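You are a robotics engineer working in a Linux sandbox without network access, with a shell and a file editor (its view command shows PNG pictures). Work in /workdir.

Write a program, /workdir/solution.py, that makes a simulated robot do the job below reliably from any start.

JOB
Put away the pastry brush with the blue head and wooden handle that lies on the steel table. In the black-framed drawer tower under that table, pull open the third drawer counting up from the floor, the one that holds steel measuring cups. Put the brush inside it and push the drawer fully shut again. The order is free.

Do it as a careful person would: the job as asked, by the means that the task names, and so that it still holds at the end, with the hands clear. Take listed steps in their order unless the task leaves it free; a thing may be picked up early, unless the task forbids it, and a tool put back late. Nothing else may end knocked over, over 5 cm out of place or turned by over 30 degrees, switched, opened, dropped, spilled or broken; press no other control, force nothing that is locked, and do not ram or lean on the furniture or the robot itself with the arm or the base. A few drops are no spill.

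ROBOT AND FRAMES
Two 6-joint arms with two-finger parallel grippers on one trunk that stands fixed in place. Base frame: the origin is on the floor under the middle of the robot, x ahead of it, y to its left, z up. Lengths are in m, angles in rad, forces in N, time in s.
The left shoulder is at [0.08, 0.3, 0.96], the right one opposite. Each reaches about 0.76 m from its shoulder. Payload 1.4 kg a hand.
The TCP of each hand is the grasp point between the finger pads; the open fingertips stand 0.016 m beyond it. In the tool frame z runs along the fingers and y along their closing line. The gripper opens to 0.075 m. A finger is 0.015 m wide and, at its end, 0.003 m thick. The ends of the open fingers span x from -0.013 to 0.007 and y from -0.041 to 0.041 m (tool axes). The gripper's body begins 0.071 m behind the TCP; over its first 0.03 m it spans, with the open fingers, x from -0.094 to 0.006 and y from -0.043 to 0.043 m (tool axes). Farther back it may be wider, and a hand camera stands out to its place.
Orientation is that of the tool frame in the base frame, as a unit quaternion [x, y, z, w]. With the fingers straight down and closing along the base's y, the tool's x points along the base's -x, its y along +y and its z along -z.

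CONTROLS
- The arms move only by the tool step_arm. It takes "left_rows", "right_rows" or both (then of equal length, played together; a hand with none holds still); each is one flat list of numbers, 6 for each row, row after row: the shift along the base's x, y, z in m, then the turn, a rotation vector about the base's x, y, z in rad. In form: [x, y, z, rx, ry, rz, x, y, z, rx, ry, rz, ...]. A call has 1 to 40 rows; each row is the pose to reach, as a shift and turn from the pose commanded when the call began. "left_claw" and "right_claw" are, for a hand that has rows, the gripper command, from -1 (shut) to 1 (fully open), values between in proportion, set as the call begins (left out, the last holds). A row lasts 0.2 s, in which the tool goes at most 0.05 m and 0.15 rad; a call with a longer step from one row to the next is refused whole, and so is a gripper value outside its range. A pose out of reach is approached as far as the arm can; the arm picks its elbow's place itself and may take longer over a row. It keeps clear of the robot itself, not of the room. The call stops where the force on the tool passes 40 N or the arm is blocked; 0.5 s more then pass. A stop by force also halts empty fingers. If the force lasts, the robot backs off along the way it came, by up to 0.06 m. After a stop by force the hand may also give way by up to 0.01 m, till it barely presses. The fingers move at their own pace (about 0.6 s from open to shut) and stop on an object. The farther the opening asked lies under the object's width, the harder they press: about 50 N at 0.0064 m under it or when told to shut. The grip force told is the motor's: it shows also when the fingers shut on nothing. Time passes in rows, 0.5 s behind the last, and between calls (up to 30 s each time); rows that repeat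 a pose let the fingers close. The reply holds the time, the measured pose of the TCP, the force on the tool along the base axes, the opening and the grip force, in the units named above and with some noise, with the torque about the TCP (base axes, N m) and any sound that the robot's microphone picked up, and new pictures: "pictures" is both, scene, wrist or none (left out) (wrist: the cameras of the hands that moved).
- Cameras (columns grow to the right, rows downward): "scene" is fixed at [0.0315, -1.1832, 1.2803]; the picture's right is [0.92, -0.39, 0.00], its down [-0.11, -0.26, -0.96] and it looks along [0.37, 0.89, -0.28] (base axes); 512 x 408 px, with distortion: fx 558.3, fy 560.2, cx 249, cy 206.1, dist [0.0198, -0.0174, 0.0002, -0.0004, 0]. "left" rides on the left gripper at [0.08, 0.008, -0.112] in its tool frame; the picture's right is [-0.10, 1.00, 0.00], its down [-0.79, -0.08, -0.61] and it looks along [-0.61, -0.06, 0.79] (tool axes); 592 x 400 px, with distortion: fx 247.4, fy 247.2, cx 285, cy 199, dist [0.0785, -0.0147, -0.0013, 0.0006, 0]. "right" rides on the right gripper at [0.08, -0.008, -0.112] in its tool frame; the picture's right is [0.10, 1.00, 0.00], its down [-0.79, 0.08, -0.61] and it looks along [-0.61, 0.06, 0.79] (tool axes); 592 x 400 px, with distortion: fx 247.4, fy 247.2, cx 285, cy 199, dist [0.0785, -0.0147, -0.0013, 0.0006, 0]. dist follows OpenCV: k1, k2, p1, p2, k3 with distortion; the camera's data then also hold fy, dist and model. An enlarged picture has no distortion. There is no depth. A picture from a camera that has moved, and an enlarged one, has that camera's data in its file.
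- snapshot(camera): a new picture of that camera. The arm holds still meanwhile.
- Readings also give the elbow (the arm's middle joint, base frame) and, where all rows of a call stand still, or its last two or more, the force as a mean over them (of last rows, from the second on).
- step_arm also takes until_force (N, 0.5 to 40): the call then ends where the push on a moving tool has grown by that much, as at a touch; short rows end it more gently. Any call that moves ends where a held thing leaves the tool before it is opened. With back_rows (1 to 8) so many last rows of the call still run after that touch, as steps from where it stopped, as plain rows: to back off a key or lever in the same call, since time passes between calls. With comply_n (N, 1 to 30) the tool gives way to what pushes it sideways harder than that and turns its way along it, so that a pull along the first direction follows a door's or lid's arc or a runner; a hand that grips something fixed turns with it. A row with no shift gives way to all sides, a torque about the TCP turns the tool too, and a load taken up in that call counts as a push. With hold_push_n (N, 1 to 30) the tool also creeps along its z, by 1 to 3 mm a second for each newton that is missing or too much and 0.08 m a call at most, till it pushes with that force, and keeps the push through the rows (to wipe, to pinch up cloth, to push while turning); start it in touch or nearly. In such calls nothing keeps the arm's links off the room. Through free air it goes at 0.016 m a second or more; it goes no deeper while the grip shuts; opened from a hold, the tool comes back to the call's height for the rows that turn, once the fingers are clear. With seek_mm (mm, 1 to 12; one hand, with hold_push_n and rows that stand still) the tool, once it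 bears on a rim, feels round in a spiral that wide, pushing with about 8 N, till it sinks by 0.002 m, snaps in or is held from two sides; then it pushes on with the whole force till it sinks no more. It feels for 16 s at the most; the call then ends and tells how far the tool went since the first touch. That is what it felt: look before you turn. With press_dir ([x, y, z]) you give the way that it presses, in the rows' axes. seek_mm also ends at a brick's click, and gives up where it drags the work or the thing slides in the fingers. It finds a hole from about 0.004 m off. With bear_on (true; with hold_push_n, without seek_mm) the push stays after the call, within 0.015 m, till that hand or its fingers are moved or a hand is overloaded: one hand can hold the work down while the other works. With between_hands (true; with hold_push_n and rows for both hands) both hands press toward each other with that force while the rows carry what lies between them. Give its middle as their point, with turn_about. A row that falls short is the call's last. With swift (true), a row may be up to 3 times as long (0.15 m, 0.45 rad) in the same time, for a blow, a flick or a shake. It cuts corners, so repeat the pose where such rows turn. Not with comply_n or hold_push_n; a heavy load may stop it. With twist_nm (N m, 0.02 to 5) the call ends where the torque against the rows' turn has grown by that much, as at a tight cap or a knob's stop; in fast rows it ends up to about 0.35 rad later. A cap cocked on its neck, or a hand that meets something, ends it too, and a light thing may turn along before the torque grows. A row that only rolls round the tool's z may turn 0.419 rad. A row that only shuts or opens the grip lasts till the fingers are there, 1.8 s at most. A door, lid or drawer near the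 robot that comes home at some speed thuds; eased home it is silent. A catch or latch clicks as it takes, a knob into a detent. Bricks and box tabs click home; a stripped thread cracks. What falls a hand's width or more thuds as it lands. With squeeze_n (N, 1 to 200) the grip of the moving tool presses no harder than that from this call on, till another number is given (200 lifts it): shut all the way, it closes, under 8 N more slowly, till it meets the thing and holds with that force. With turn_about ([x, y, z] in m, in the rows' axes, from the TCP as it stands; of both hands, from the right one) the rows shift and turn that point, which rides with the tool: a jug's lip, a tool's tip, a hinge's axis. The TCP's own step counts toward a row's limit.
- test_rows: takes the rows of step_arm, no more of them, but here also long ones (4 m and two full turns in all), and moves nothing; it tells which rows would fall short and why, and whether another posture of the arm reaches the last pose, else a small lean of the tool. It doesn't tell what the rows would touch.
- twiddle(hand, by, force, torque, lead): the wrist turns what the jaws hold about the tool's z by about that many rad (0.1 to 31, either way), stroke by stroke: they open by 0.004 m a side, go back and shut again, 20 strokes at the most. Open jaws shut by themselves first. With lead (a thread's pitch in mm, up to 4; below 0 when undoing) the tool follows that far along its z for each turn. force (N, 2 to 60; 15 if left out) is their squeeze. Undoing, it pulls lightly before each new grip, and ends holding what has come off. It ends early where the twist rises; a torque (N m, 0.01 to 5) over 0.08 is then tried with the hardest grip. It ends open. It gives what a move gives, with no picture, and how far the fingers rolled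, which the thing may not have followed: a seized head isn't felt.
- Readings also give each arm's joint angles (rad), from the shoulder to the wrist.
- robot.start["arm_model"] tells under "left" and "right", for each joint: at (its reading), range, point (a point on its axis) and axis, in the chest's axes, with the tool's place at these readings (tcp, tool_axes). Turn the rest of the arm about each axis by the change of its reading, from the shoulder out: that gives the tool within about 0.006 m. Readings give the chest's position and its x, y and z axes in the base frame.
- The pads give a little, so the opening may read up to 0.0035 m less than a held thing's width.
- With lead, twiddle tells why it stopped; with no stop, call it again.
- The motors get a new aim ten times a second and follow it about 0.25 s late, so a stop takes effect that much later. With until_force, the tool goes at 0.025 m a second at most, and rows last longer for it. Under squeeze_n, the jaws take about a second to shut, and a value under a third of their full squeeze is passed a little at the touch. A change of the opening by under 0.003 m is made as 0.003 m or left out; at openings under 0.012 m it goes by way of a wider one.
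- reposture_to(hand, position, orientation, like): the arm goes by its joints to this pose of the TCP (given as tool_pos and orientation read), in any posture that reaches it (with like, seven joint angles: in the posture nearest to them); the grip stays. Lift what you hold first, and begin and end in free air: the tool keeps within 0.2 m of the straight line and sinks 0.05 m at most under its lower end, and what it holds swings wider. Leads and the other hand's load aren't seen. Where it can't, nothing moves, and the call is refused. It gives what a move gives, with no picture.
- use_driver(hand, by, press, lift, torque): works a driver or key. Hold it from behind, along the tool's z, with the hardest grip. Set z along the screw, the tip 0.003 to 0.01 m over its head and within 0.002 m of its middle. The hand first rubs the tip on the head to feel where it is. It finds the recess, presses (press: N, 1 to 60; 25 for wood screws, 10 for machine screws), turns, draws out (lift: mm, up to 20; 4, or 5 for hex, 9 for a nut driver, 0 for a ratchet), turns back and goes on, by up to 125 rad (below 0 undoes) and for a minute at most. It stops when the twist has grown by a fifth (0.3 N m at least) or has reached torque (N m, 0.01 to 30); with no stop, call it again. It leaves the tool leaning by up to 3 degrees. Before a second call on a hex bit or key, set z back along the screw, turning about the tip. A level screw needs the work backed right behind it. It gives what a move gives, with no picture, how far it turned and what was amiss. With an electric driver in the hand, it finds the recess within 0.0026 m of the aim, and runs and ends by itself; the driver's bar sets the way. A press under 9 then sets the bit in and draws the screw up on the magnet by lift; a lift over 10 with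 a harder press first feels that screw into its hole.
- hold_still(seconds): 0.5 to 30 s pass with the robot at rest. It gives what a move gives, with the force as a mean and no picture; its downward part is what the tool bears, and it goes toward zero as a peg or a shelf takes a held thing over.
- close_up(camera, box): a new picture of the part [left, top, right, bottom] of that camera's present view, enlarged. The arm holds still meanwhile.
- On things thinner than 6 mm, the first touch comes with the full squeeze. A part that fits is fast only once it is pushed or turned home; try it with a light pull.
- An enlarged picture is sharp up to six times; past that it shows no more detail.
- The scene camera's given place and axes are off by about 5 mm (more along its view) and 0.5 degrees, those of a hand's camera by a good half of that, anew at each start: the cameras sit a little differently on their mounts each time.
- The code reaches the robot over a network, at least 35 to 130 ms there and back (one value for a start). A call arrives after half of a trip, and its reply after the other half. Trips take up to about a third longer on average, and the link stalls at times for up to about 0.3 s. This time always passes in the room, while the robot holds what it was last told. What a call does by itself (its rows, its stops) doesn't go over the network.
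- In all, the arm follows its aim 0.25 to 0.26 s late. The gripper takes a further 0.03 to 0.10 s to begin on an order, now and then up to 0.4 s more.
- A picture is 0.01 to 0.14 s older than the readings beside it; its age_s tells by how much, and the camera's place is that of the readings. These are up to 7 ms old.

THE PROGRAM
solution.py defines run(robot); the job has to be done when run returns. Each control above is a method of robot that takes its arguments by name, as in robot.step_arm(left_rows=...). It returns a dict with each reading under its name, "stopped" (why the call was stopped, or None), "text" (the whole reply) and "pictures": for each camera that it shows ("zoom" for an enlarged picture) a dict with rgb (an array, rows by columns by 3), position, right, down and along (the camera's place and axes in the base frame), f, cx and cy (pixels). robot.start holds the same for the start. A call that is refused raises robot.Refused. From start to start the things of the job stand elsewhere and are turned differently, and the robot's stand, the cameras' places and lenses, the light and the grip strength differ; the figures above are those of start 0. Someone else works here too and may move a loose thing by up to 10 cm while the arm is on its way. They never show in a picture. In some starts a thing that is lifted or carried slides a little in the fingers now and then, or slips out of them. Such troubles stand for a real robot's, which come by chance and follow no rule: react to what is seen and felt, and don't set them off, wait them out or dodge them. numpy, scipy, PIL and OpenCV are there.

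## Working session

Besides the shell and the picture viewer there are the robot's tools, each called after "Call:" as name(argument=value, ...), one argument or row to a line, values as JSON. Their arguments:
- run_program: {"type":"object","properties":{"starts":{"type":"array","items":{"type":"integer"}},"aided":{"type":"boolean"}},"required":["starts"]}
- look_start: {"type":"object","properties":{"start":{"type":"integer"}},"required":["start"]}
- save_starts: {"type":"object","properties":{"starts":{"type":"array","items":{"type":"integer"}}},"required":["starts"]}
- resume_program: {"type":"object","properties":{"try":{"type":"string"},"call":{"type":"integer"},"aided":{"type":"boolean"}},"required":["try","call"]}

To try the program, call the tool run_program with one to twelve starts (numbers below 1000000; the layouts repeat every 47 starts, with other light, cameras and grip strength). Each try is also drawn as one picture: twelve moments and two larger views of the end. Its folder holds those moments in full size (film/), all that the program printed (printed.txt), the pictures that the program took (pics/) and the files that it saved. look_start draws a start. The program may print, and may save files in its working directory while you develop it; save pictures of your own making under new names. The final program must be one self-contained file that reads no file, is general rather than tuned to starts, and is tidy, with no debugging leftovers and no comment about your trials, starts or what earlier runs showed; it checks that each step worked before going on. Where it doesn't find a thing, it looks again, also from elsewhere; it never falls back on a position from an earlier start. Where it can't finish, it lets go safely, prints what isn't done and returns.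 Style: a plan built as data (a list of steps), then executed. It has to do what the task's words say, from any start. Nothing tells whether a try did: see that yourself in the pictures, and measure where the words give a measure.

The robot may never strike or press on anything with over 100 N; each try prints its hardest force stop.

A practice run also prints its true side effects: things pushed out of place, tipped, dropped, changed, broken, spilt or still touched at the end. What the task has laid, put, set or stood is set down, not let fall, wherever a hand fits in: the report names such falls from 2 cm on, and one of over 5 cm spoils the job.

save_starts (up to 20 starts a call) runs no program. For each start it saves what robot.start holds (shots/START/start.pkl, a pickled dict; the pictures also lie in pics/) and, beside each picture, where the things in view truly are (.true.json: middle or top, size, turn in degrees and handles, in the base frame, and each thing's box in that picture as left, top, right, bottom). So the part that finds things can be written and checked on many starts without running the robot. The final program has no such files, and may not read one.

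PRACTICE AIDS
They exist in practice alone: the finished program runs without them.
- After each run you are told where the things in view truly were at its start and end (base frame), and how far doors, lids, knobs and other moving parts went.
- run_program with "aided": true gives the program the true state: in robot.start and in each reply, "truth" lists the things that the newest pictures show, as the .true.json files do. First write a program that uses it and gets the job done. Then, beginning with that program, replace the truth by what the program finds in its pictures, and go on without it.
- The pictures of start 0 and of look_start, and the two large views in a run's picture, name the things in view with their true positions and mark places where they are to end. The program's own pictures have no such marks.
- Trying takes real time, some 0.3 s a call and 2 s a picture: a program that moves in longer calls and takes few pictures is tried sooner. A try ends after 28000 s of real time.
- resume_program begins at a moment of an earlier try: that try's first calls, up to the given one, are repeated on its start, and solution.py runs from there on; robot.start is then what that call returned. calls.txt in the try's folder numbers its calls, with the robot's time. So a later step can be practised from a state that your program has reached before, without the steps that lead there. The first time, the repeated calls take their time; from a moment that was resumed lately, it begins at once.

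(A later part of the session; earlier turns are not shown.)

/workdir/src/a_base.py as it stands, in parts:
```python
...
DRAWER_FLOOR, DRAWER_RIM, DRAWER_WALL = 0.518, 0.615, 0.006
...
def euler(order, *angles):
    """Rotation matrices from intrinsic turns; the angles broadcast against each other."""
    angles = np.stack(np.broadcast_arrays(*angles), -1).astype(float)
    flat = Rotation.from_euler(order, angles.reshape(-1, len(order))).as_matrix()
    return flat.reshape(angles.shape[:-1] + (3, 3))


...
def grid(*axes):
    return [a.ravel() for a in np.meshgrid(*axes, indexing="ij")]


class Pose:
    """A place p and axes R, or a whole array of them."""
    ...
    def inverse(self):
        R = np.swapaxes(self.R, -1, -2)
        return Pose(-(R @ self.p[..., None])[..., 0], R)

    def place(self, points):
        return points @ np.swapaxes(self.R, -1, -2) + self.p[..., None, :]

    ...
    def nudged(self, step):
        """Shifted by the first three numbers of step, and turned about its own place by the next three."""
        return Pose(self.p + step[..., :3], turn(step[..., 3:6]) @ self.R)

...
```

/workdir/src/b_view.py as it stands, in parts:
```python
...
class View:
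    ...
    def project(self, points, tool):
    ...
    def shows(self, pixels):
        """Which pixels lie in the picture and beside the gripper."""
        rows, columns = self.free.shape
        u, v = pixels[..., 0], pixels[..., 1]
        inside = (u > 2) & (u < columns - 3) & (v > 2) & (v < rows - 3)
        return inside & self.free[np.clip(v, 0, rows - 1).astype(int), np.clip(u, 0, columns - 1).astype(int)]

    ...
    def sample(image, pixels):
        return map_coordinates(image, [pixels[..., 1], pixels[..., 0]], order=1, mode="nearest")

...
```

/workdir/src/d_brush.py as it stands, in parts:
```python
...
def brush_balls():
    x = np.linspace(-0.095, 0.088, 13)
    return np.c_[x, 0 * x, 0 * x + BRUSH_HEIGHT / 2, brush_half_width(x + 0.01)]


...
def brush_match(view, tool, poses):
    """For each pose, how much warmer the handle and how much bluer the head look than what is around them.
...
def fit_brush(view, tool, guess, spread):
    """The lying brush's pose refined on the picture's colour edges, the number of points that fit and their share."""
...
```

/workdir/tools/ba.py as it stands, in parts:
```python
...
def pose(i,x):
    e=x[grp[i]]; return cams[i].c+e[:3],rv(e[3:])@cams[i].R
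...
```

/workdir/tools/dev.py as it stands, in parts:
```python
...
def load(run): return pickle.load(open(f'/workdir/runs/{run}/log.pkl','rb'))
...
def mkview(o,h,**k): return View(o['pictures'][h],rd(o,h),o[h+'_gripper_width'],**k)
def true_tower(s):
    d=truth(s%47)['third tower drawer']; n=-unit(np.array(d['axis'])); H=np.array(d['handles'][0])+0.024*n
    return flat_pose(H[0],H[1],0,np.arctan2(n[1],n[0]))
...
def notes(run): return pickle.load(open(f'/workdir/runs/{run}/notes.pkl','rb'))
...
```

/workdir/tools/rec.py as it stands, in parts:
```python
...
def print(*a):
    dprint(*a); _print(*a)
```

Call:
run_program(
  starts=[188,189,196,198,199,200,205,206,204,210,190,214],
  aided=true,
)

```text
start 188: the program ran to its end; ended at 194 s after 75 calls; force stops 0; side effects: chest brush was dropped, not set down; pastry brush was let fall 41 cm into its place; picture: runs/032_start188/film.png
truly, at the start (base frame, m): third tower drawer middle [0.8, 0.086, 0.541], slid to 0.0 (shut 0.0, open 0.27); pastry brush middle [0.577, -0.137, 0.906], turned 14.0 degrees; small tray middle [0.681, 0.435, 0.912], turned -93.0 degrees; mug middle [0.741, 0.376, 0.948], turned -90.0 degrees; glass jar middle [0.65, -0.38, 0.58], turned -90.0 degrees
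truly, at the end (base frame, m): third tower drawer middle [0.535, 0.086, 0.541], slid to 0.2655 (shut 0.0, open 0.27); pastry brush middle [0.425, 0.075, 0.559], turned 54.0 degrees; inside of the third tower drawer top [0.539, 0.086, 0.518], turned -90.0 degrees; measuring cup middle [0.506, 0.155, 0.544], turned 19.0 degrees; measuring cup middle [0.525, 0.016, 0.544], turned 10.0 degrees; small tray middle [0.681, 0.435, 0.912], turned -93.0 degrees; mug middle [0.741, 0.376, 0.948], turned -90.0 degrees; fourth tower drawer middle [0.8, 0.086, 0.66], slid to 0.0 (shut 0.0, open 0.27); top tower drawer middle [0.8, 0.086, 0.755], slid to 0.0 (shut 0.0, open 0.27)
truly, parts that move: third tower drawer slides from 0 (shut) to 270 (open) mm: 0 at the start, 0 to 265.5 on the way, 265.5 at the end; fourth tower drawer slides from 0 (shut) to 270 (open) mm: 0 at the start, 0 to 0 on the way, 0 at the end; top tower drawer slides from 0 (shut) to 270 (open) mm: 0 at the start, 0 to 0 on the way, 0 at the end; second tower drawer slides from 0 (shut) to 270 (open) mm: 0 at the start, 0 to 0 on the way, 0 at the end
Could not lay the brush in the drawer: the brush slipped out of the fingers.
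The brush is in the third drawer, and the drawer is shut.
Not done as asked: the brush fell into the drawer and was not set down.

start 189: the program ran to its end; ended at 193 s after 77 calls; force stops 0; side effects: chest brush was dropped, not set down; pastry brush was let fall 12 cm into its place; picture: runs/032_start189/film.png
truly, at the start (base frame, m): third tower drawer middle [0.85, 0.036, 0.541], slid to 0.0 (shut 0.0, open 0.27); pastry brush middle [0.649, -0.201, 0.906], turned -23.0 degrees; small tray middle [0.68, 0.301, 0.912], turned -93.0 degrees; mug middle [0.74, 0.242, 0.948], turned -90.0 degrees
truly, at the end (base frame, m): third tower drawer middle [0.584, 0.036, 0.541], slid to 0.2667 (shut 0.0, open 0.27); pastry brush middle [0.467, 0.059, 0.603], turned 12.0 degrees; inside of the third tower drawer top [0.587, 0.036, 0.518], turned -90.0 degrees; measuring cup middle [0.554, 0.094, 0.544], turned 4.0 degrees; measuring cup middle [0.573, -0.034, 0.544], turned 10.0 degrees; small tray middle [0.68, 0.301, 0.912], turned -93.0 degrees; pastry brush middle [0.82, 0.096, 0.656], turned 4.0 degrees; mug middle [0.74, 0.242, 0.948], turned -90.0 degrees; pastry brush middle [0.83, -0.014, 0.656], turned 6.0 degrees; top tower drawer middle [0.85, 0.036, 0.755], slid to 0.0 (shut 0.0, open 0.27); fourth tower drawer middle [0.85, 0.036, 0.66], slid to 0.0 (shut 0.0, open 0.27)
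truly, parts that move: third tower drawer slides from 0 (shut) to 270 (open) mm: 0 at the start, 0 to 266.7 on the way, 266.7 at the end; top tower drawer slides from 0 (shut) to 270 (open) mm: 0 at the start, 0 to 0 on the way, 0 at the end; fourth tower drawer slides from 0 (shut) to 270 (open) mm: 0 at the start, 0 to 0 on the way, 0 at the end; second tower drawer slides from 0 (shut) to 270 (open) mm: 0 at the start, 0 to 0 on the way, 0 at the end
Could not lay the brush in the drawer: the brush slipped out of the fingers.
The brush is in the third drawer, and the drawer is shut.
Not done as asked: the brush fell into the drawer and was not set down.

start 196: the program ran to its end; ended at 182 s after 63 calls; force stops 0; side effects: chest brush was dropped, not set down; pastry brush was let fall 11 cm into its place; picture: runs/032_start196/film.png
truly, at the start (base frame, m): third tower drawer middle [0.85, 0.036, 0.541], slid to 0.0 (shut 0.0, open 0.27); pastry brush middle [0.677, -0.162, 0.906], turned -169.0 degrees; small tray middle [0.68, 0.315, 0.912], turned -93.0 degrees; mug middle [0.74, 0.256, 0.948], turned -90.0 degrees
truly, at the end (base frame, m): third tower drawer middle [0.588, 0.036, 0.541], slid to 0.2628 (shut 0.0, open 0.27); pastry brush middle [0.46, 0.054, 0.605], turned -173.0 degrees; inside of the third tower drawer top [0.591, 0.036, 0.518], turned -90.0 degrees; measuring cup middle [0.557, 0.096, 0.544], turned 8.0 degrees; measuring cup middle [0.577, -0.034, 0.544], turned 10.0 degrees; small tray middle [0.68, 0.315, 0.912], turned -93.0 degrees; mug middle [0.74, 0.256, 0.948], turned -90.0 degrees; pastry brush middle [0.83, -0.014, 0.656], turned 6.0 degrees; fourth tower drawer middle [0.85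, 0.036, 0.66], slid to 0.0 (shut 0.0, open 0.27); top tower drawer middle [0.85, 0.036, 0.755], slid to 0.0 (shut 0.0, open 0.27)
truly, parts that move: third tower drawer slides from 0 (shut) to 270 (open) mm: 0 at the start, 0 to 262.8 on the way, 262.8 at the end; top tower drawer slides from 0 (shut) to 270 (open) mm: 0 at the start, 0 to 0 on the way, 0 at the end; fourth tower drawer slides from 0 (shut) to 270 (open) mm: 0 at the start, 0 to 0 on the way, 0 at the end; second tower drawer slides from 0 (shut) to 270 (open) mm: 0 at the start, 0 to 0 on the way, 0 at the end
Could not lay the brush in the drawer: the brush slipped out of the fingers.
The brush is in the third drawer, and the drawer is shut.
Not done as asked: the brush fell into the drawer and was not set down.

start 198: the program ran to its end; ended at 170 s after 64 calls; force stops 0; side effects: none; picture: runs/032_start198/film.png
truly, at the start (base frame, m): third tower drawer middle [0.85, 0.036, 0.541], slid to 0.0 (shut 0.0, open 0.27); pastry brush middle [0.668, -0.154, 0.906], turned 29.0 degrees; small tray middle [0.759, 0.385, 0.912], turned -93.0 degrees; mug middle [0.819, 0.326, 0.948], turned -90.0 degrees
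truly, at the end (base frame, m): third tower drawer middle [0.587, 0.036, 0.541], slid to 0.2633 (shut 0.0, open 0.27); pastry brush middle [0.511, 0.111, 0.575], turned -138.0 degrees; inside of the third tower drawer top [0.591, 0.036, 0.518], turned -90.0 degrees; measuring cup middle [0.577, -0.034, 0.544], turned 10.0 degrees; measuring cup middle [0.561, 0.098, 0.544], turned 4.0 degrees; pastry brush middle [0.83, -0.014, 0.656], turned 6.0 degrees; pastry brush middle [0.82, 0.096, 0.656], turned 4.0 degrees; small tray middle [0.759, 0.385, 0.912], turned -93.0 degrees; fourth tower drawer middle [0.85, 0.036, 0.66], slid to 0.0 (shut 0.0, open 0.27); top tower drawer middle [0.85, 0.036, 0.755], slid to 0.0 (shut 0.0, open 0.27)
truly, parts that move: third tower drawer slides from 0 (shut) to 270 (open) mm: 0 at the start, 0 to 263.6 on the way, 263.3 at the end; top tower drawer slides from 0 (shut) to 270 (open) mm: 0 at the start, 0 to 0 on the way, 0 at the end; fourth tower drawer slides from 0 (shut) to 270 (open) mm: 0 at the start, 0 to 0 on the way, 0 at the end; second tower drawer slides from 0 (shut) to 270 (open) mm: 0 at the start, 0 to 0 on the way, 0 at the end
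Could not lay the brush in the drawer: the brush slipped out of the fingers.
The brush is in the third drawer, and the drawer is shut.
Not done as asked: the brush fell into the drawer and was not set down.

start 199: the program ran to its end; ended at 179 s after 68 calls; force stops 0; side effects: chest brush was dropped, not set down; pastry brush was let fall 9 cm into its place; picture: runs/032_start199/film.png
truly, at the start (base frame, m): third tower drawer middle [0.8, 0.036, 0.541], slid to 0.0 (shut 0.0, open 0.27); pastry brush middle [0.588, -0.089, 0.906], turned 133.0 degrees; small tray middle [0.79, 0.385, 0.912], turned -93.0 degrees; glass jar middle [0.65, -0.43, 0.58], turned -90.0 degrees
truly, at the end (base frame, m): third tower drawer middle [0.534, 0.036, 0.541], slid to 0.2667 (shut 0.0, open 0.27); pastry brush middle [0.439, -0.057, 0.595], turned 159.0 degrees; inside of the third tower drawer top [0.537, 0.036, 0.518], turned -90.0 degrees; measuring cup middle [0.503, 0.096, 0.544], turned 8.0 degrees; measuring cup middle [0.523, -0.034, 0.544], turned 10.0 degrees; pastry brush middle [0.77, 0.096, 0.656], turned 4.0 degrees; pastry brush middle [0.78, -0.014, 0.656], turned 6.0 degrees; top tower drawer middle [0.8, 0.036, 0.755], slid to 0.0 (shut 0.0, open 0.27); fourth tower drawer middle [0.8, 0.036, 0.66], slid to 0.0 (shut 0.0, open 0.27)
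truly, parts that move: third tower drawer slides from 0 (shut) to 270 (open) mm: 0 at the start, 0 to 266.7 on the way, 266.7 at the end; fourth tower drawer slides from 0 (shut) to 270 (open) mm: 0 at the start, 0 to 0 on the way, 0 at the end; top tower drawer slides from 0 (shut) to 270 (open) mm: 0 at the start, 0 to 0 on the way, 0 at the end; second tower drawer slides from 0 (shut) to 270 (open) mm: 0 at the start, 0 to 0 on the way, 0 at the end
Could not lay the brush in the drawer: the brush slipped out of the fingers.
The brush is in the third drawer, and the drawer is shut.
Not done as asked: the brush fell into the drawer and was not set down.

start 200: the program ran to its end; ended at 192 s after 65 calls; force stops 0; side effects: chest brush was dropped, not set down; pastry brush was let fall 11 cm into its place; picture: runs/032_start200/film.png
truly, at the start (base frame, m): third tower drawer middle [0.8, 0.136, 0.541], slid to 0.0 (shut 0.0, open 0.27); pastry brush middle [0.652, 0.09, 0.906], turned 180.0 degrees; small tray middle [0.684, 0.485, 0.912], turned -93.0 degrees; mug middle [0.744, 0.426, 0.948], turned -90.0 degrees; glass jar middle [0.65, -0.33, 0.58], turned -90.0 degrees
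truly, at the end (base frame, m): third tower drawer middle [0.534, 0.136, 0.541], slid to 0.2666 (shut 0.0, open 0.27); pastry brush middle [0.418, 0.008, 0.58], turned 171.0 degrees; inside of the third tower drawer top [0.537, 0.136, 0.518], turned -90.0 degrees; measuring cup middle [0.523, 0.066, 0.544], turned 10.0 degrees; measuring cup middle [0.503, 0.196, 0.544], turned 8.0 degrees; small tray middle [0.684, 0.485, 0.912], turned -93.0 degrees; mug middle [0.744, 0.426, 0.948], turned -90.0 degrees; pastry brush middle [0.78, 0.086, 0.656], turned 6.0 degrees; top tower drawer middle [0.8, 0.136, 0.755], slid to 0.0 (shut 0.0, open 0.27)
truly, parts that move: third tower drawer slides from 0 (shut) to 270 (open) mm: 0 at the start, 0 to 266.6 on the way, 266.6 at the end; fourth tower drawer slides from 0 (shut) to 270 (open) mm: 0 at the start, 0 to 0 on the way, 0 at the end; top tower drawer slides from 0 (shut) to 270 (open) mm: 0 at the start, 0 to 0 on the way, 0 at the end; second tower drawer slides from 0 (shut) to 270 (open) mm: 0 at the start, 0 to 0 on the way, 0 at the end
Could not lay the brush in the drawer: the brush slipped out of the fingers.
The brush is in the third drawer, and the drawer is shut.
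Not done as asked: the brush fell into the drawer and was not set down.

start 205: the program ran to its end; ended at 171 s after 62 calls; force stops 0; side effects: chest brush was dropped, not set down; pastry brush was let fall 15 cm into its place; picture: runs/032_start205/film.png
truly, at the start (base frame, m): third tower drawer middle [0.85, 0.036, 0.541], slid to 0.0 (shut 0.0, open 0.27); pastry brush middle [0.609, -0.191, 0.906], turned -9.0 degrees; small tray middle [0.68, 0.331, 0.912], turned -93.0 degrees; mug middle [0.74, 0.272, 0.948], turned -90.0 degrees
truly, at the end (base frame, m): third tower drawer middle [0.582, 0.036, 0.541], slid to 0.2678 (shut 0.0, open 0.27); pastry brush middle [0.508, 0.013, 0.524], turned 1.0 degrees; inside of the third tower drawer top [0.586, 0.036, 0.518], turned -90.0 degrees; measuring cup middle [0.572, -0.034, 0.544], turned 10.0 degrees; measuring cup middle [0.552, 0.096, 0.544], turned 8.0 degrees; small tray middle [0.68, 0.331, 0.912], turned -93.0 degrees; mug middle [0.74, 0.272, 0.948], turned -90.0 degrees; pastry brush middle [0.83, -0.014, 0.656], turned 6.0 degrees; pastry brush middle [0.82, 0.096, 0.656], turned 4.0 degrees; fourth tower drawer middle [0.85, 0.036, 0.66], slid to 0.0 (shut 0.0, open 0.27); top tower drawer middle [0.85, 0.036, 0.755], slid to 0.0 (shut 0.0, open 0.27)
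truly, parts that move: third tower drawer slides from 0 (shut) to 270 (open) mm: 0 at the start, 0 to 267.9 on the way, 267.8 at the end; top tower drawer slides from 0 (shut) to 270 (open) mm: 0 at the start, 0 to 0 on the way, 0 at the end; fourth tower drawer slides from 0 (shut) to 270 (open) mm: 0 at the start, 0 to 0 on the way, 0 at the end; second tower drawer slides from 0 (shut) to 270 (open) mm: 0 at the start, 0 to 0 on the way, 0 at the end
Could not lay the brush in the drawer: the brush slipped out of the fingers.
The brush is in the third drawer, and the drawer is shut.
Not done as asked: the brush fell into the drawer and was not set down.

start 206: the program ran to its end; ended at 200 s after 80 calls; force stops 0; side effects: chest brush was dropped, not set down; pastry brush was let fall 12 cm into its place; picture: runs/032_start206/film.png
truly, at the start (base frame, m): third tower drawer middle [0.8, 0.086, 0.541], slid to 0.0 (shut 0.0, open 0.27); pastry brush middle [0.567, -0.106, 0.906], turned -174.0 degrees; small tray middle [0.63, 0.354, 0.912], turned -93.0 degrees; mug middle [0.69, 0.295, 0.948], turned -90.0 degrees; glass jar middle [0.65, -0.38, 0.58], turned -90.0 degrees
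truly, at the end (base frame, m): third tower drawer middle [0.53, 0.086, 0.541], slid to 0.2699 (shut 0.0, open 0.27); pastry brush middle [0.422, 0.026, 0.6], turned -163.0 degrees; inside of the third tower drawer top [0.534, 0.086, 0.518], turned -90.0 degrees; measuring cup middle [0.52, 0.016, 0.544], turned 10.0 degrees; measuring cup middle [0.5, 0.146, 0.544], turned 8.0 degrees; small tray middle [0.63, 0.354, 0.912], turned -93.0 degrees; mug middle [0.69, 0.295, 0.948], turned -90.0 degrees; fourth tower drawer middle [0.8, 0.086, 0.66], slid to 0.0 (shut 0.0, open 0.27); top tower drawer middle [0.8, 0.086, 0.755], slid to 0.0 (shut 0.0, open 0.27)
truly, parts that move: third tower drawer slides from 0 (shut) to 270 (open) mm: 0 at the start, 0 to 270 on the way, 269.9 at the end; fourth tower drawer slides from 0 (shut) to 270 (open) mm: 0 at the start, 0 to 0 on the way, 0 at the end; top tower drawer slides from 0 (shut) to 270 (open) mm: 0 at the start, 0 to 0 on the way, 0 at the end; second tower drawer slides from 0 (shut) to 270 (open) mm: 0 at the start, 0 to 0 on the way, 0 at the end
The brush slipped out of the fingers; looking for it again.
Could not lay the brush in the drawer: the brush slipped out of the fingers.
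The brush is in the third drawer, and the drawer is shut.
Not done as asked: the brush fell into the drawer and was not set down.

start 204: the program ran to its end; ended at 179 s after 67 calls; force stops 0; side effects: chest brush was dropped, not set down; pastry brush was let fall 12 cm into its place; picture: runs/032_start204/film.png
truly, at the start (base frame, m): third tower drawer middle [0.85, 0.036, 0.541], slid to 0.0 (shut 0.0, open 0.27); pastry brush middle [0.673, -0.189, 0.906], turned 164.0 degrees; small tray middle [0.68, 0.293, 0.912], turned -93.0 degrees; mug middle [0.74, 0.234, 0.948], turned -90.0 degrees
truly, at the end (base frame, m): third tower drawer middle [0.585, 0.036, 0.541], slid to 0.2649 (shut 0.0, open 0.27); pastry brush middle [0.537, 0.021, 0.524], turned -177.0 degrees; inside of the third tower drawer top [0.589, 0.036, 0.518], turned -90.0 degrees; measuring cup middle [0.555, 0.096, 0.544], turned 8.0 degrees; measuring cup middle [0.575, -0.034, 0.544], turned 10.0 degrees; small tray middle [0.68, 0.293, 0.912], turned -93.0 degrees; mug middle [0.74, 0.234, 0.948], turned -90.0 degrees; fourth tower drawer middle [0.85, 0.036, 0.66], slid to 0.0 (shut 0.0, open 0.27); top tower drawer middle [0.85, 0.036, 0.755], slid to 0.0 (shut 0.0, open 0.27)
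truly, parts that move: third tower drawer slides from 0 (shut) to 270 (open) mm: 0 at the start, 0 to 264.9 on the way, 264.9 at the end; top tower drawer slides from 0 (shut) to 270 (open) mm: 0 at the start, 0 to 0 on the way, 0 at the end; fourth tower drawer slides from 0 (shut) to 270 (open) mm: 0 at the start, 0 to 0 on the way, 0 at the end; second tower drawer slides from 0 (shut) to 270 (open) mm: 0 at the start, 0 to 0 on the way, 0 at the end
Could not lay the brush in the drawer: the brush slipped out of the fingers.
The brush is in the third drawer, and the drawer is shut.
Not done as asked: the brush fell into the drawer and was not set down.

start 210: the program ran to its end; ended at 210 s after 86 calls; force stops 0; side effects: chest brush was dropped, not set down; pastry brush was let fall 13 cm into its place; picture: runs/032_start210/film.png
truly, at the start (base frame, m): third tower drawer middle [0.85, 0.086, 0.541], slid to 0.0 (shut 0.0, open 0.27); pastry brush middle [0.694, -0.118, 0.906], turned -27.0 degrees; small tray middle [0.68, 0.357, 0.912], turned -93.0 degrees; mug middle [0.74, 0.298, 0.948], turned -90.0 degrees; glass jar middle [0.7, -0.38, 0.58], turned -90.0 degrees
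truly, at the end (base frame, m): third tower drawer middle [0.585, 0.086, 0.541], slid to 0.265 (shut 0.0, open 0.27); pastry brush middle [0.533, 0.07, 0.524], turned 2.0 degrees; inside of the third tower drawer top [0.589, 0.086, 0.518], turned -90.0 degrees; measuring cup middle [0.575, 0.016, 0.544], turned 10.0 degrees; measuring cup middle [0.555, 0.146, 0.544], turned 8.0 degrees; small tray middle [0.68, 0.357, 0.912], turned -93.0 degrees; mug middle [0.74, 0.298, 0.948], turned -90.0 degrees; fourth tower drawer middle [0.85, 0.086, 0.66], slid to 0.0 (shut 0.0, open 0.27); top tower drawer middle [0.85, 0.086, 0.755], slid to 0.0 (shut 0.0, open 0.27)
truly, parts that move: third tower drawer slides from 0 (shut) to 270 (open) mm: 0 at the start, 0 to 265 on the way, 265 at the end; top tower drawer slides from 0 (shut) to 270 (open) mm: 0 at the start, 0 to 0 on the way, 0 at the end; fourth tower drawer slides from 0 (shut) to 270 (open) mm: 0 at the start, 0 to 0 on the way, 0 at the end; second tower drawer slides from 0 (shut) to 270 (open) mm: 0 at the start, 0 to 0 on the way, 0 at the end
Could not lay the brush in the drawer: the brush slipped out of the fingers.
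The brush is in the third drawer, and the drawer is shut.
Not done as asked: the brush fell into the drawer and was not set down.

start 190: the program ran to its end; ended at 176 s after 64 calls; force stops 0; side effects: chest brush was dropped, not set down; pastry brush was let fall 12 cm into its place; picture: runs/032_start190/film.png
truly, at the start (base frame, m): third tower drawer middle [0.8, -0.014, 0.541], slid to 0.0 (shut 0.0, open 0.27); pastry brush middle [0.699, -0.191, 0.906], turned 15.0 degrees; small tray middle [0.73, 0.335, 0.912], turned -93.0 degrees; mug middle [0.79, 0.276, 0.948], turned -90.0 degrees; glass jar middle [0.65, -0.48, 0.58], turned -90.0 degrees
truly, at the end (base frame, m): third tower drawer middle [0.534, -0.014, 0.541], slid to 0.2664 (shut 0.0, open 0.27); pastry brush middle [0.474, -0.021, 0.524], turned 4.0 degrees; inside of the third tower drawer top [0.538, -0.014, 0.518], turned -90.0 degrees; measuring cup middle [0.504, 0.046, 0.544], turned 8.0 degrees; measuring cup middle [0.524, -0.084, 0.544], turned 10.0 degrees; small tray middle [0.73, 0.335, 0.912], turned -93.0 degrees; top tower drawer middle [0.8, -0.014, 0.755], slid to 0.0 (shut 0.0, open 0.27); fourth tower drawer middle [0.8, -0.014, 0.66], slid to 0.0 (shut 0.0, open 0.27)
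truly, parts that move: third tower drawer slides from 0 (shut) to 270 (open) mm: 0 at the start, 0 to 266.5 on the way, 266.4 at the end; fourth tower drawer slides from 0 (shut) to 270 (open) mm: 0 at the start, 0 to 0 on the way, 0 at the end; top tower drawer slides from 0 (shut) to 270 (open) mm: 0 at the start, 0 to 0 on the way, 0 at the end; second tower drawer slides from 0 (shut) to 270 (open) mm: 0 at the start, 0 to 0 on the way, 0 at the end
Could not lay the brush in the drawer: the brush slipped out of the fingers.
The brush is in the third drawer, and the drawer is shut.
Not done as asked: the brush fell into the drawer and was not set down.

start 214: the program ran to its end; ended at 184 s after 76 calls; force stops 0; side effects: chest brush was dropped, not set down; pastry brush was let fall 13 cm into its place; picture: runs/032_start214/film.png
truly, at the start (base frame, m): third tower drawer middle [0.85, -0.064, 0.541], slid to 0.0 (shut 0.0, open 0.27); pastry brush middle [0.65, -0.181, 0.906], turned -51.0 degrees; small tray middle [0.68, 0.211, 0.912], turned -93.0 degrees; mug middle [0.74, 0.152, 0.948], turned -90.0 degrees
truly, at the end (base frame, m): third tower drawer middle [0.581, -0.064, 0.541], slid to 0.2697 (shut 0.0, open 0.27); pastry brush middle [0.459, 0.003, 0.604], turned 10.0 degrees; inside of the third tower drawer top [0.584, -0.064, 0.518], turned -90.0 degrees; measuring cup middle [0.552, -0.001, 0.544], turned 15.0 degrees; measuring cup middle [0.57, -0.134, 0.544], turned 10.0 degrees; small tray middle [0.68, 0.211, 0.912], turned -93.0 degrees; top tower drawer middle [0.85, -0.064, 0.755], slid to 0.0 (shut 0.0, open 0.27); fourth tower drawer middle [0.85, -0.064, 0.66], slid to 0.0 (shut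 0.0, open 0.27); mug middle [0.74, 0.152, 0.948], turned -90.0 degrees
truly, parts that move: third tower drawer slides from 0 (shut) to 270 (open) mm: 0 at the start, 0 to 269.7 on the way, 269.7 at the end; fourth tower drawer slides from 0 (shut) to 270 (open) mm: 0 at the start, 0 to 0 on the way, 0 at the end; top tower drawer slides from 0 (shut) to 270 (open) mm: 0 at the start, 0 to 0 on the way, 0 at the end; second tower drawer slides from 0 (shut) to 270 (open) mm: 0 at the start, 0 to 0 on the way, 0 at the end
Could not lay the brush in the drawer: the brush slipped out of the fingers.
The brush is in the third drawer, and the drawer is shut.
Not done as asked: the brush fell into the drawer and was not set down.
```

```bash
cd /workdir/tools; cat mont.py; cat > fallen.py <<'EOF'
from dev import *
def cases(prefix='032'):
    for r in sorted(glob.glob(f'/workdir/runs/{prefix}_*')):
        r=r.split('/')[-1]; L=load(r); N=[n for n in notes(r) if n['tag']=='fallen']
        views=[(mkview(L[n['i']][2],n['hand']),Pose(*n['true_tool'])) for n in N]
        b=[t for n in N for t in L[n['i']][2]['truth'] if t['name']=='pastry brush' and not (abs(t['centre'][2]-0.656)<0.0011 and t['tilt']==0)]
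        tw=true_tower(int(r.split('start')[1]))
        yield r,L,N,views,b[-1],tw
if __name__=='__main__':
    ims=[]
    for r,L,N,views,b,tw in cases():
        print(r,len(views),(tw.inverse()@Pose(b['centre'])).p,b['yaw'],b['tilt'],b['foot_top_z'],b['size'],[np.round((t@v.mount).p,2).tolist() for v,t in views])
        v,t=views[0]; ims.append(cv2.resize(v.rgb[:330,70:510,::-1],(400,300)))
    cv2.imwrite('/workdir/view/a.png',np.vstack([np.hstack(ims[k:k+4]) for k in (0,4,8)]))
EOF
python fallen.py; grep -h "^route" ../runs/032_*/dbg.txt | cut -c1-260 | head -5
```

```text
import sys,cv2,numpy as np
def mont(files,out,cols,scale=1.0,labels=None):
    ims=[cv2.imread(f) if isinstance(f,str) else f for f in files]
    h=max(i.shape[0] for i in ims); w=max(i.shape[1] for i in ims)
    rows=(len(ims)+cols-1)//cols
    M=np.zeros((rows*h,cols*w,3),np.uint8)
    for k,i in enumerate(ims):
        i=i.copy()
        if labels: cv2.putText(i,str(labels[k]),(5,22),0,0.7,(0,255,255),2)
        M[k//cols*h:k//cols*h+i.shape[0],k%cols*w:k%cols*w+i.shape[1]]=i
    if scale!=1: M=cv2.resize(M,None,fx=scale,fy=scale,interpolation=cv2.INTER_AREA)
    cv2.imwrite(out,M)
if __name__=='__main__':
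    mont(sys.argv[4:],sys.argv[1],int(sys.argv[2]),float(sys.argv[3]),[f.split('/')[-1][:-4] for f in sys.argv[4:]])
032_start188 4 [-0.198 -0.011  0.559] 54.0 158 [0.516, 0.603] [0.206, 0.036, 0.011] [[-0.37, 0.11, 0.82], [-0.36, -0.01, 0.77], [-0.37, -0.11, 0.82], [-0.36, -0.04, 0.77]]
032_start189 3 [-0.206  0.023  0.603] 12.0 26 [0.561, 0.645] [0.206, 0.036, 0.011] [[-0.37, 0.12, 0.82], [-0.41, -0.02, 0.82], [-0.36, -0.02, 0.78]]
032_start190 3 [-0.149 -0.007  0.524] 4.0 0 [0.518, 0.53] [0.206, 0.036, 0.011] [[-0.37, 0.15, 0.82], [-0.36, 0.02, 0.78], [-0.36, -0.01, 0.78]]
032_start196 3 [-0.213  0.018  0.605] -173.0 18 [0.567, 0.644] [0.206, 0.036, 0.011] [[-0.36, 0.13, 0.82], [-0.22, 0.17, 0.87], [-0.37, -0.02, 0.77]]
032_start198 3 [-0.162  0.075  0.575] -138.0 177 [0.567, 0.582] [0.206, 0.036, 0.011] [[-0.36, -0.01, 0.78], [-0.39, 0.06, 0.83], [-0.39, -0.09, 0.73]]
032_start199 4 [-0.184 -0.093  0.595] 159.0 17 [0.559, 0.631] [0.206, 0.036, 0.011] [[-0.36, 0.0, 0.77], [-0.39, 0.07, 0.82], [-0.36, -0.15, 0.82], [-0.36, -0.03, 0.78]]
032_start200 4 [-0.205 -0.128  0.58 ] 171.0 34 [0.517, 0.643] [0.206, 0.036, 0.011] [[-0.36, 0.02, 0.77], [-0.38, -0.03, 0.84], [-0.22, -0.18, 0.87], [-0.33, -0.17, 0.82]]
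032_start204 4 [-0.136 -0.015  0.524] -177.0 0 [0.518, 0.53] [0.206, 0.036, 0.011] [[-0.36, 0.12, 0.83], [-0.36, -0.0, 0.78], [-0.39, -0.08, 0.82], [-0.37, -0.02, 0.77]]
032_start205 4 [-0.165 -0.023  0.524] 1.0 0 [0.518, 0.53] [0.206, 0.036, 0.011] [[-0.37, 0.12, 0.82], [-0.4, -0.01, 0.81], [-0.38, -0.09, 0.82], [-0.38, -0.11, 0.73]]
032_start206 4 [-0.201 -0.06   0.6  ] -163.0 17 [0.563, 0.636] [0.206, 0.036, 0.011] [[-0.38, 0.11, 0.82], [-0.36, -0.02, 0.77], [-0.38, -0.11, 0.82], [-0.36, -0.05, 0.77]]
032_start210 4 [-0.14  -0.016  0.524] 2.0 0 [0.518, 0.53] [0.206, 0.036, 0.011] [[-0.39, 0.04, 0.82], [-0.39, 0.05, 0.73], [-0.37, -0.11, 0.82], [-0.37, -0.12, 0.73]]
032_start214 4 [-0.214  0.067  0.604] 10.0 27 [0.559, 0.648] [0.206, 0.036, 0.011] [[-0.36, 0.02, 0.77], [-0.39, -0.04, 0.82], [-0.38, 0.1, 0.82], [-0.35, 0.03, 0.78]]
route [[0.02, -0.26, 0.95], [-0.05, -0.12, 0.97], [-0.16, -0.0, 0.98], [-0.26, 0.0, 0.94], [-0.28, 0.01, 0.88], [-0.27, 0.04, 0.79], [-0.25, 0.04, 0.72], [-0.19, 0.02, 0.68], [-0.13, -0.01, 0.65]] drop [-0.2242  0.012   0.9662]
route [[-0.02, -0.2, 0.95], [-0.07, -0.17, 1.09], [-0.16, -0.17, 1.2], [-0.21, -0.13, 1.15], [-0.29, -0.09, 0.94], [-0.27, -0.04, 0.86], [-0.25, 0.03, 0.79], [-0.2, 0.03, 0.72], [-0.14, -0.0, 0.66]] drop [-0.2034  0.0305  0.7313]
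route [[0.07, -0.19, 0.95], [-0.03, -0.09, 1.03], [-0.16, -0.01, 1.04], [-0.34, 0.02, 0.91], [-0.3, 0.02, 0.85], [-0.27, 0.01, 0.78], [-0.24, 0.0, 0.73], [-0.19, -0.0, 0.69], [-0.14, -0.01, 0.65]] drop [-0.1467 -0.0117  0.6578]
route [[-0.02, -0.2, 0.95], [-0.08, -0.11, 1.0], [-0.15, -0.05, 1.04], [-0.23, -0.0, 1.08], [-0.3, 0.03, 0.9], [-0.3, 0.04, 0.82], [-0.24, 0.03, 0.76], [-0.19, 0.02, 0.71], [-0.15, -0.01, 0.66]] drop [-0.2117  0.0254  0.726 ]
route [[-0.02, -0.2, 0.95], [-0.07, -0.16, 1.02], [-0.14, -0.13, 1.04], [-0.25, -0.08, 0.96], [-0.27, -0.05, 0.89], [-0.26, -0.04, 0.81], [-0.23, -0.01, 0.73], [-0.18, -0.01, 0.69], [-0.13, -0.01, 0.65]] drop [-0.2175 -0.0854  0.9765]
```

View /workdir/view/a.png

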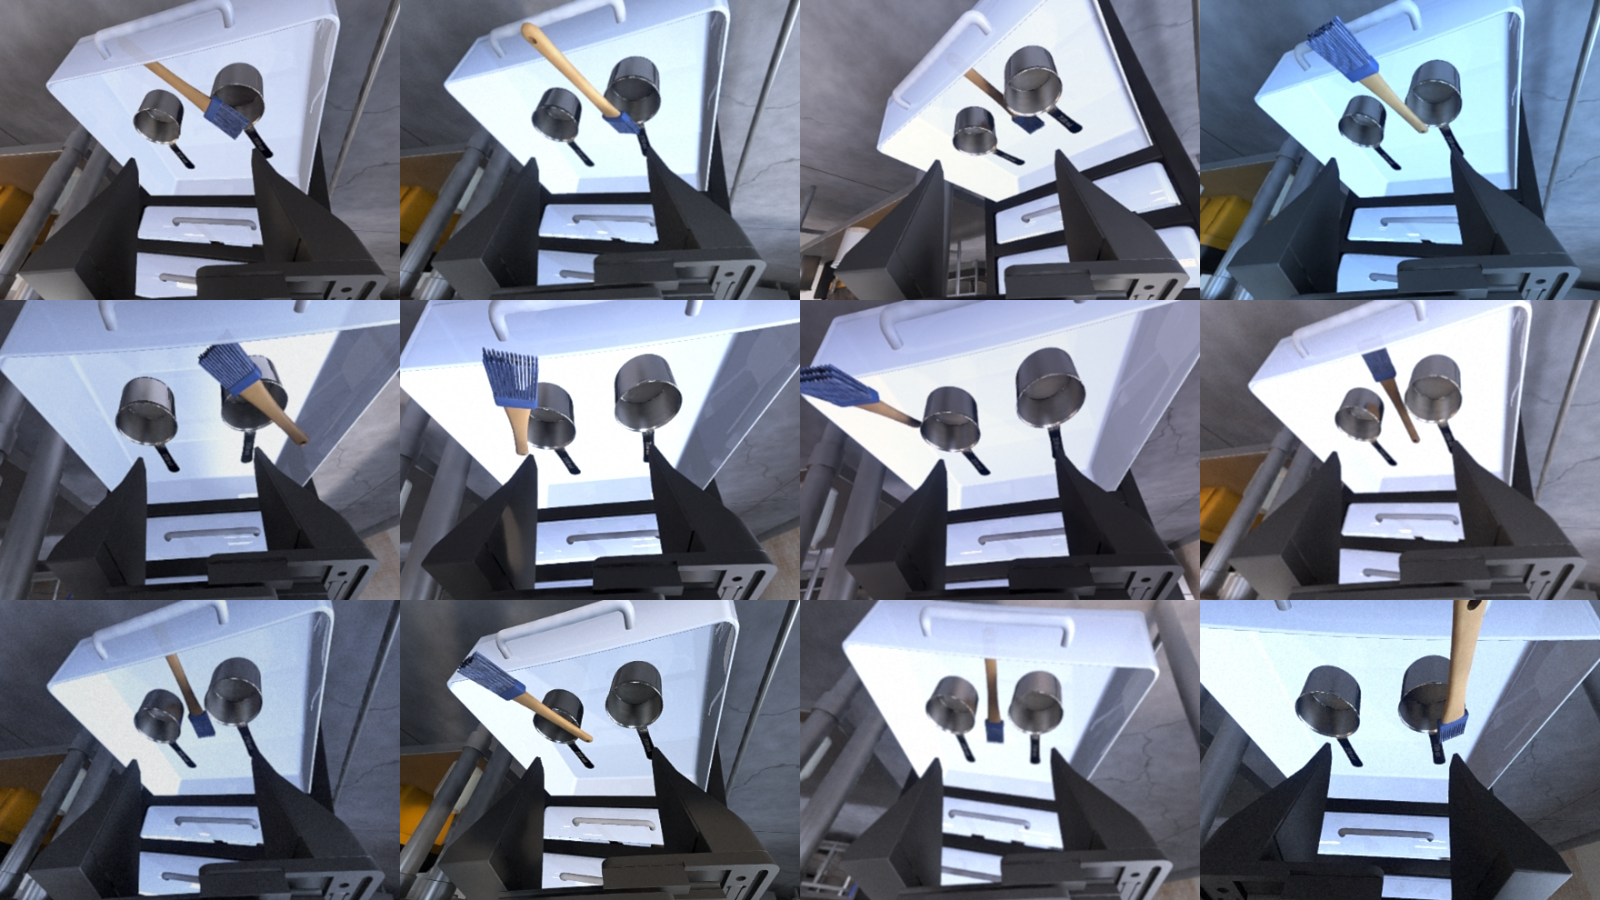

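```bash
cd /workdir/tools; cat > t_loc.py <<'EOF'
from fallen import *
def locate(sights, slide, chance):
    def match(poses):
        return np.prod([brush_match(view, tool, poses) for view, tool in sights], 0) ** (1 / len(sights))
    places = np.stack(grid(np.arange(-slide - 0.08, 0.02, 0.008), np.arange(-0.2, 0.2, 0.008), np.arange(DRAWER_FLOOR, 0.7, 0.008)), 1)
    blue = 0
    for view, tool in sights:
        pixels = view.project(places, tool)
        blue = blue + view.sample(cv2.GaussianBlur(np.clip(-view.tint, 0, 0.4), (0, 0), 3), pixels) * view.shows(pixels)
    head = places[np.argmax(blue)]
    yaw, dip = grid(np.radians(np.arange(0, 360, 5)), np.radians(np.arange(-70, 71, 5)))
    poses = Pose(head, euler("ZY", yaw, dip)) @ Pose([-0.07, 0, -0.008])
    for spread in np.geomspace(1, 0.1, 14):
        kept = poses[np.repeat(np.argsort(-match(poses))[:10], 60)]
        poses = kept.nudged(spread * chance.normal(size=(600, 6)) * np.repeat([0.012, 0.12], 3) * (np.arange(600) % 60 > 0)[:, None])
    s = match(poses)
    return poses[np.argmax(s)], s.max(), head
if __name__=='__main__':
  ims=[]
  for r,L,N,views,b,tw in cases():
    true=(tw.inverse()@Pose(b['centre'])).p
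    for use in (views[:2],views[-2:],views):
        t0=time.time(); pose,s,head=locate(use,N[0]['slide'],np.random.default_rng(0))
        mid=pose.place(np.array([[0,0,0.0055]]))[0]; ypr=Rotation.from_matrix(pose.R).as_euler('ZYX',True)
        top=pose.place(brush_balls()[:,:3])[:,2].max()+0.008
        print(r[4:],len(use),'%.2f'%s,np.round((mid-true)*1000).astype(int),np.round(ypr).astype(int),'true',b['yaw'],b['tilt'],'top %.3f %.3f'%(top,b['foot_top_z'][1]),[(int(c),round(float(sh),2)) for _,c,sh in (fit_brush(v,t,pose,[0.004]*3+[0.05]*3) for v,t in use)],'%.1fs'%(time.time()-t0))
EOF
python t_loc.py
```

```text
start188 2 0.43 [ 20   6 -11] [ 80 -45  -2] true 54.0 158 top 0.617 0.603 [(61, 0.85), (49, 0.72)] 0.3s
start188 2 0.42 [ 24  14 -23] [ 95 -64 108] true 54.0 158 top 0.623 0.603 [(70, 0.97), (63, 0.88)] 0.3s
start188 4 0.40 [ 6  2 -2] [ 50 -15  -8] true 54.0 158 top 0.588 0.603 [(48, 0.67), (48, 0.76), (55, 0.86), (50, 0.88)] 0.7s
start189 2 0.49 [ 1 -2 -2] [14 15 19] true 12.0 26 top 0.634 0.645 [(72, 1.0), (72, 1.0)] 0.3s
start189 2 0.46 [ 15   2 -19] [14 12 15] true 12.0 26 top 0.612 0.645 [(72, 1.0), (64, 1.0)] 0.3s
start189 3 0.48 [-1 -1  1] [13 16 15] true 12.0 26 top 0.638 0.645 [(72, 1.0), (72, 1.0), (62, 1.0)] 0.5s
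start190 2 0.34 [12  0 -2] [ 1  4 18] true 4.0 0 top 0.537 0.530 [(54, 0.75), (57, 0.79)] 0.3s
start190 2 0.38 [ 28   0 -14] [3 6 0] true 4.0 0 top 0.528 0.530 [(60, 0.83), (62, 0.86)] 0.3s
start190 3 0.34 [13  0 -3] [ 2  4 13] true 4.0 0 top 0.535 0.530 [(55, 0.76), (59, 0.82), (61, 0.85)] 0.5s
start196 2 0.40 [ -6  -6 -10] [167 -37  18] true -173.0 18 top 0.655 0.644 [(59, 0.82), (57, 0.92)] 0.3s
start196 2 0.39 [ 3  3 -2] [-175  -19    8] true -173.0 18 top 0.639 0.644 [(63, 1.0), (63, 0.88)] 0.3s
start196 3 0.39 [ 4  1 -2] [-174  -21    4] true -173.0 18 top 0.642 0.644 [(66, 0.92), (63, 1.0), (63, 0.88)] 0.5s
start198 2 0.42 [ 15   2 -10] [-136    2  -21] true -138.0 177 top 0.576 0.582 [(69, 0.96), (69, 0.96)] 0.3s
start198 2 0.39 [ 8  1 -3] [-137   -1   -4] true -138.0 177 top 0.581 0.582 [(68, 0.94), (62, 0.86)] 0.3s
start198 3 0.40 [10  3 -5] [-137    0   -9] true -138.0 177 top 0.579 0.582 [(68, 0.94), (68, 0.94), (62, 0.86)] 0.5s
start199 2 0.41 [ 28 -17 -26] [163 -15  22] true 159.0 17 top 0.599 0.631 [(52, 0.79), (69, 0.96)] 0.3s
start199 2 0.44 [ 8  0 -7] [158 -17  13] true 159.0 17 top 0.622 0.631 [(61, 0.85), (59, 0.94)] 0.3s
start199 4 0.42 [ 6  1 -3] [159 -17  14] true 159.0 17 top 0.626 0.631 [(66, 0.97), (71, 0.99), (61, 0.85), (59, 0.94)] 0.7s
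start200 2 0.20 [176  46 -29] [159 -37 -12] true 171.0 34 top 0.612 0.643 [(28, 0.39), (8, 0.11)] 0.3s
start200 2 0.45 [ -3   2 -11] [175 -45 -14] true 171.0 34 top 0.639 0.643 [(61, 0.85), (35, 0.81)] 0.3s
start200 4 0.22 [151  39  18] [ 28  42 -14] true 171.0 34 top 0.670 0.643 [(9, 0.2), (9, 0.12), (19, 0.49), (20, 0.28)] 0.6s
start204 2 0.31 [ 8  0 -1] [-177   -4    0] true -177.0 0 top 0.536 0.530 [(53, 0.74), (61, 0.85)] 0.3s
start204 2 0.37 [-15   2 -27] [-173  -43    0] true -177.0 0 top 0.565 0.530 [(57, 0.79), (51, 0.71)] 0.3s
start204 4 0.30 [ 5  1 -1] [-177   -3   -1] true -177.0 0 top 0.536 0.530 [(52, 0.72), (60, 0.83), (61, 0.85), (60, 0.83)] 0.7s
start205 2 0.36 [16  0 -6] [ 0  5 17] true 1.0 0 top 0.535 0.530 [(59, 0.82), (56, 0.78)] 0.4s
start205 2 0.30 [ 79  35 -24] [-131  -46   12] true 1.0 0 top 0.571 0.530 [(28, 0.39), (18, 0.25)] 0.4s
start205 4 0.28 [17  0 -2] [ 2  7 11] true 1.0 0 top 0.541 0.530 [(60, 0.83), (57, 0.79), (43, 0.6), (32, 0.44)] 0.9s
start206 2 0.45 [1 6 1] [-166  -18   10] true -163.0 17 top 0.637 0.636 [(67, 0.93), (70, 0.97)] 0.5s
start206 2 0.34 [ -5  -7 -25] [-7 66 10] true -163.0 17 top 0.670 0.636 [(38, 0.53), (35, 0.49)] 0.5s
start206 4 0.44 [ 7  0 -6] [-161  -16    3] true -163.0 17 top 0.626 0.636 [(70, 0.97), (72, 1.0), (70, 0.97), (69, 0.96)] 0.9s
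start210 2 0.36 [24  1 -2] [0 9 6] true 2.0 0 top 0.545 0.530 [(61, 0.85), (42, 0.58)] 0.4s
start210 2 0.29 [ 35   7 -16] [-117  -70   70] true 2.0 0 top 0.599 0.530 [(45, 0.62), (40, 0.56)] 0.4s
start210 4 0.32 [10  0 -1] [ 3  2 -3] true 2.0 0 top 0.533 0.530 [(57, 0.79), (42, 0.58), (55, 0.76), (31, 0.43)] 0.9s
start214 2 0.42 [ 34   8 -30] [  9  15 -13] true 10.0 27 top 0.607 0.648 [(61, 0.95), (71, 0.99)] 0.4s
start214 2 0.43 [-8 -6  7] [ 11  13 -15] true 10.0 27 top 0.641 0.648 [(58, 0.92), (55, 0.95)] 0.5s
start214 4 0.44 [ 9 -3 -3] [ 11  18 -16] true 10.0 27 top 0.638 0.648 [(59, 0.98), (71, 0.99), (61, 0.95), (56, 0.95)] 0.9s
```

```bash
cd /workdir/tools; cat > t_loc2.py <<'EOF'
from fallen import *
ims=[]
for r,L,N,views,b,tw in cases():
    if r[-3:] in ('196','200','205','210'):
        for v,t in views[:1]+views[-2:]:
            im=np.dstack([np.clip(-10*v.tint-1.5,0,2)*127,v.grey*0.3,np.clip(10*v.tint-1.5,0,2)*127]).astype(np.uint8)
            ims+= [cv2.resize(im,(370,250))]
cv2.imwrite('/workdir/view/a.png',np.vstack([np.hstack(ims[k::3]) for k in range(3)]))
EOF
python t_loc2.py
```

```text
(no output)
```

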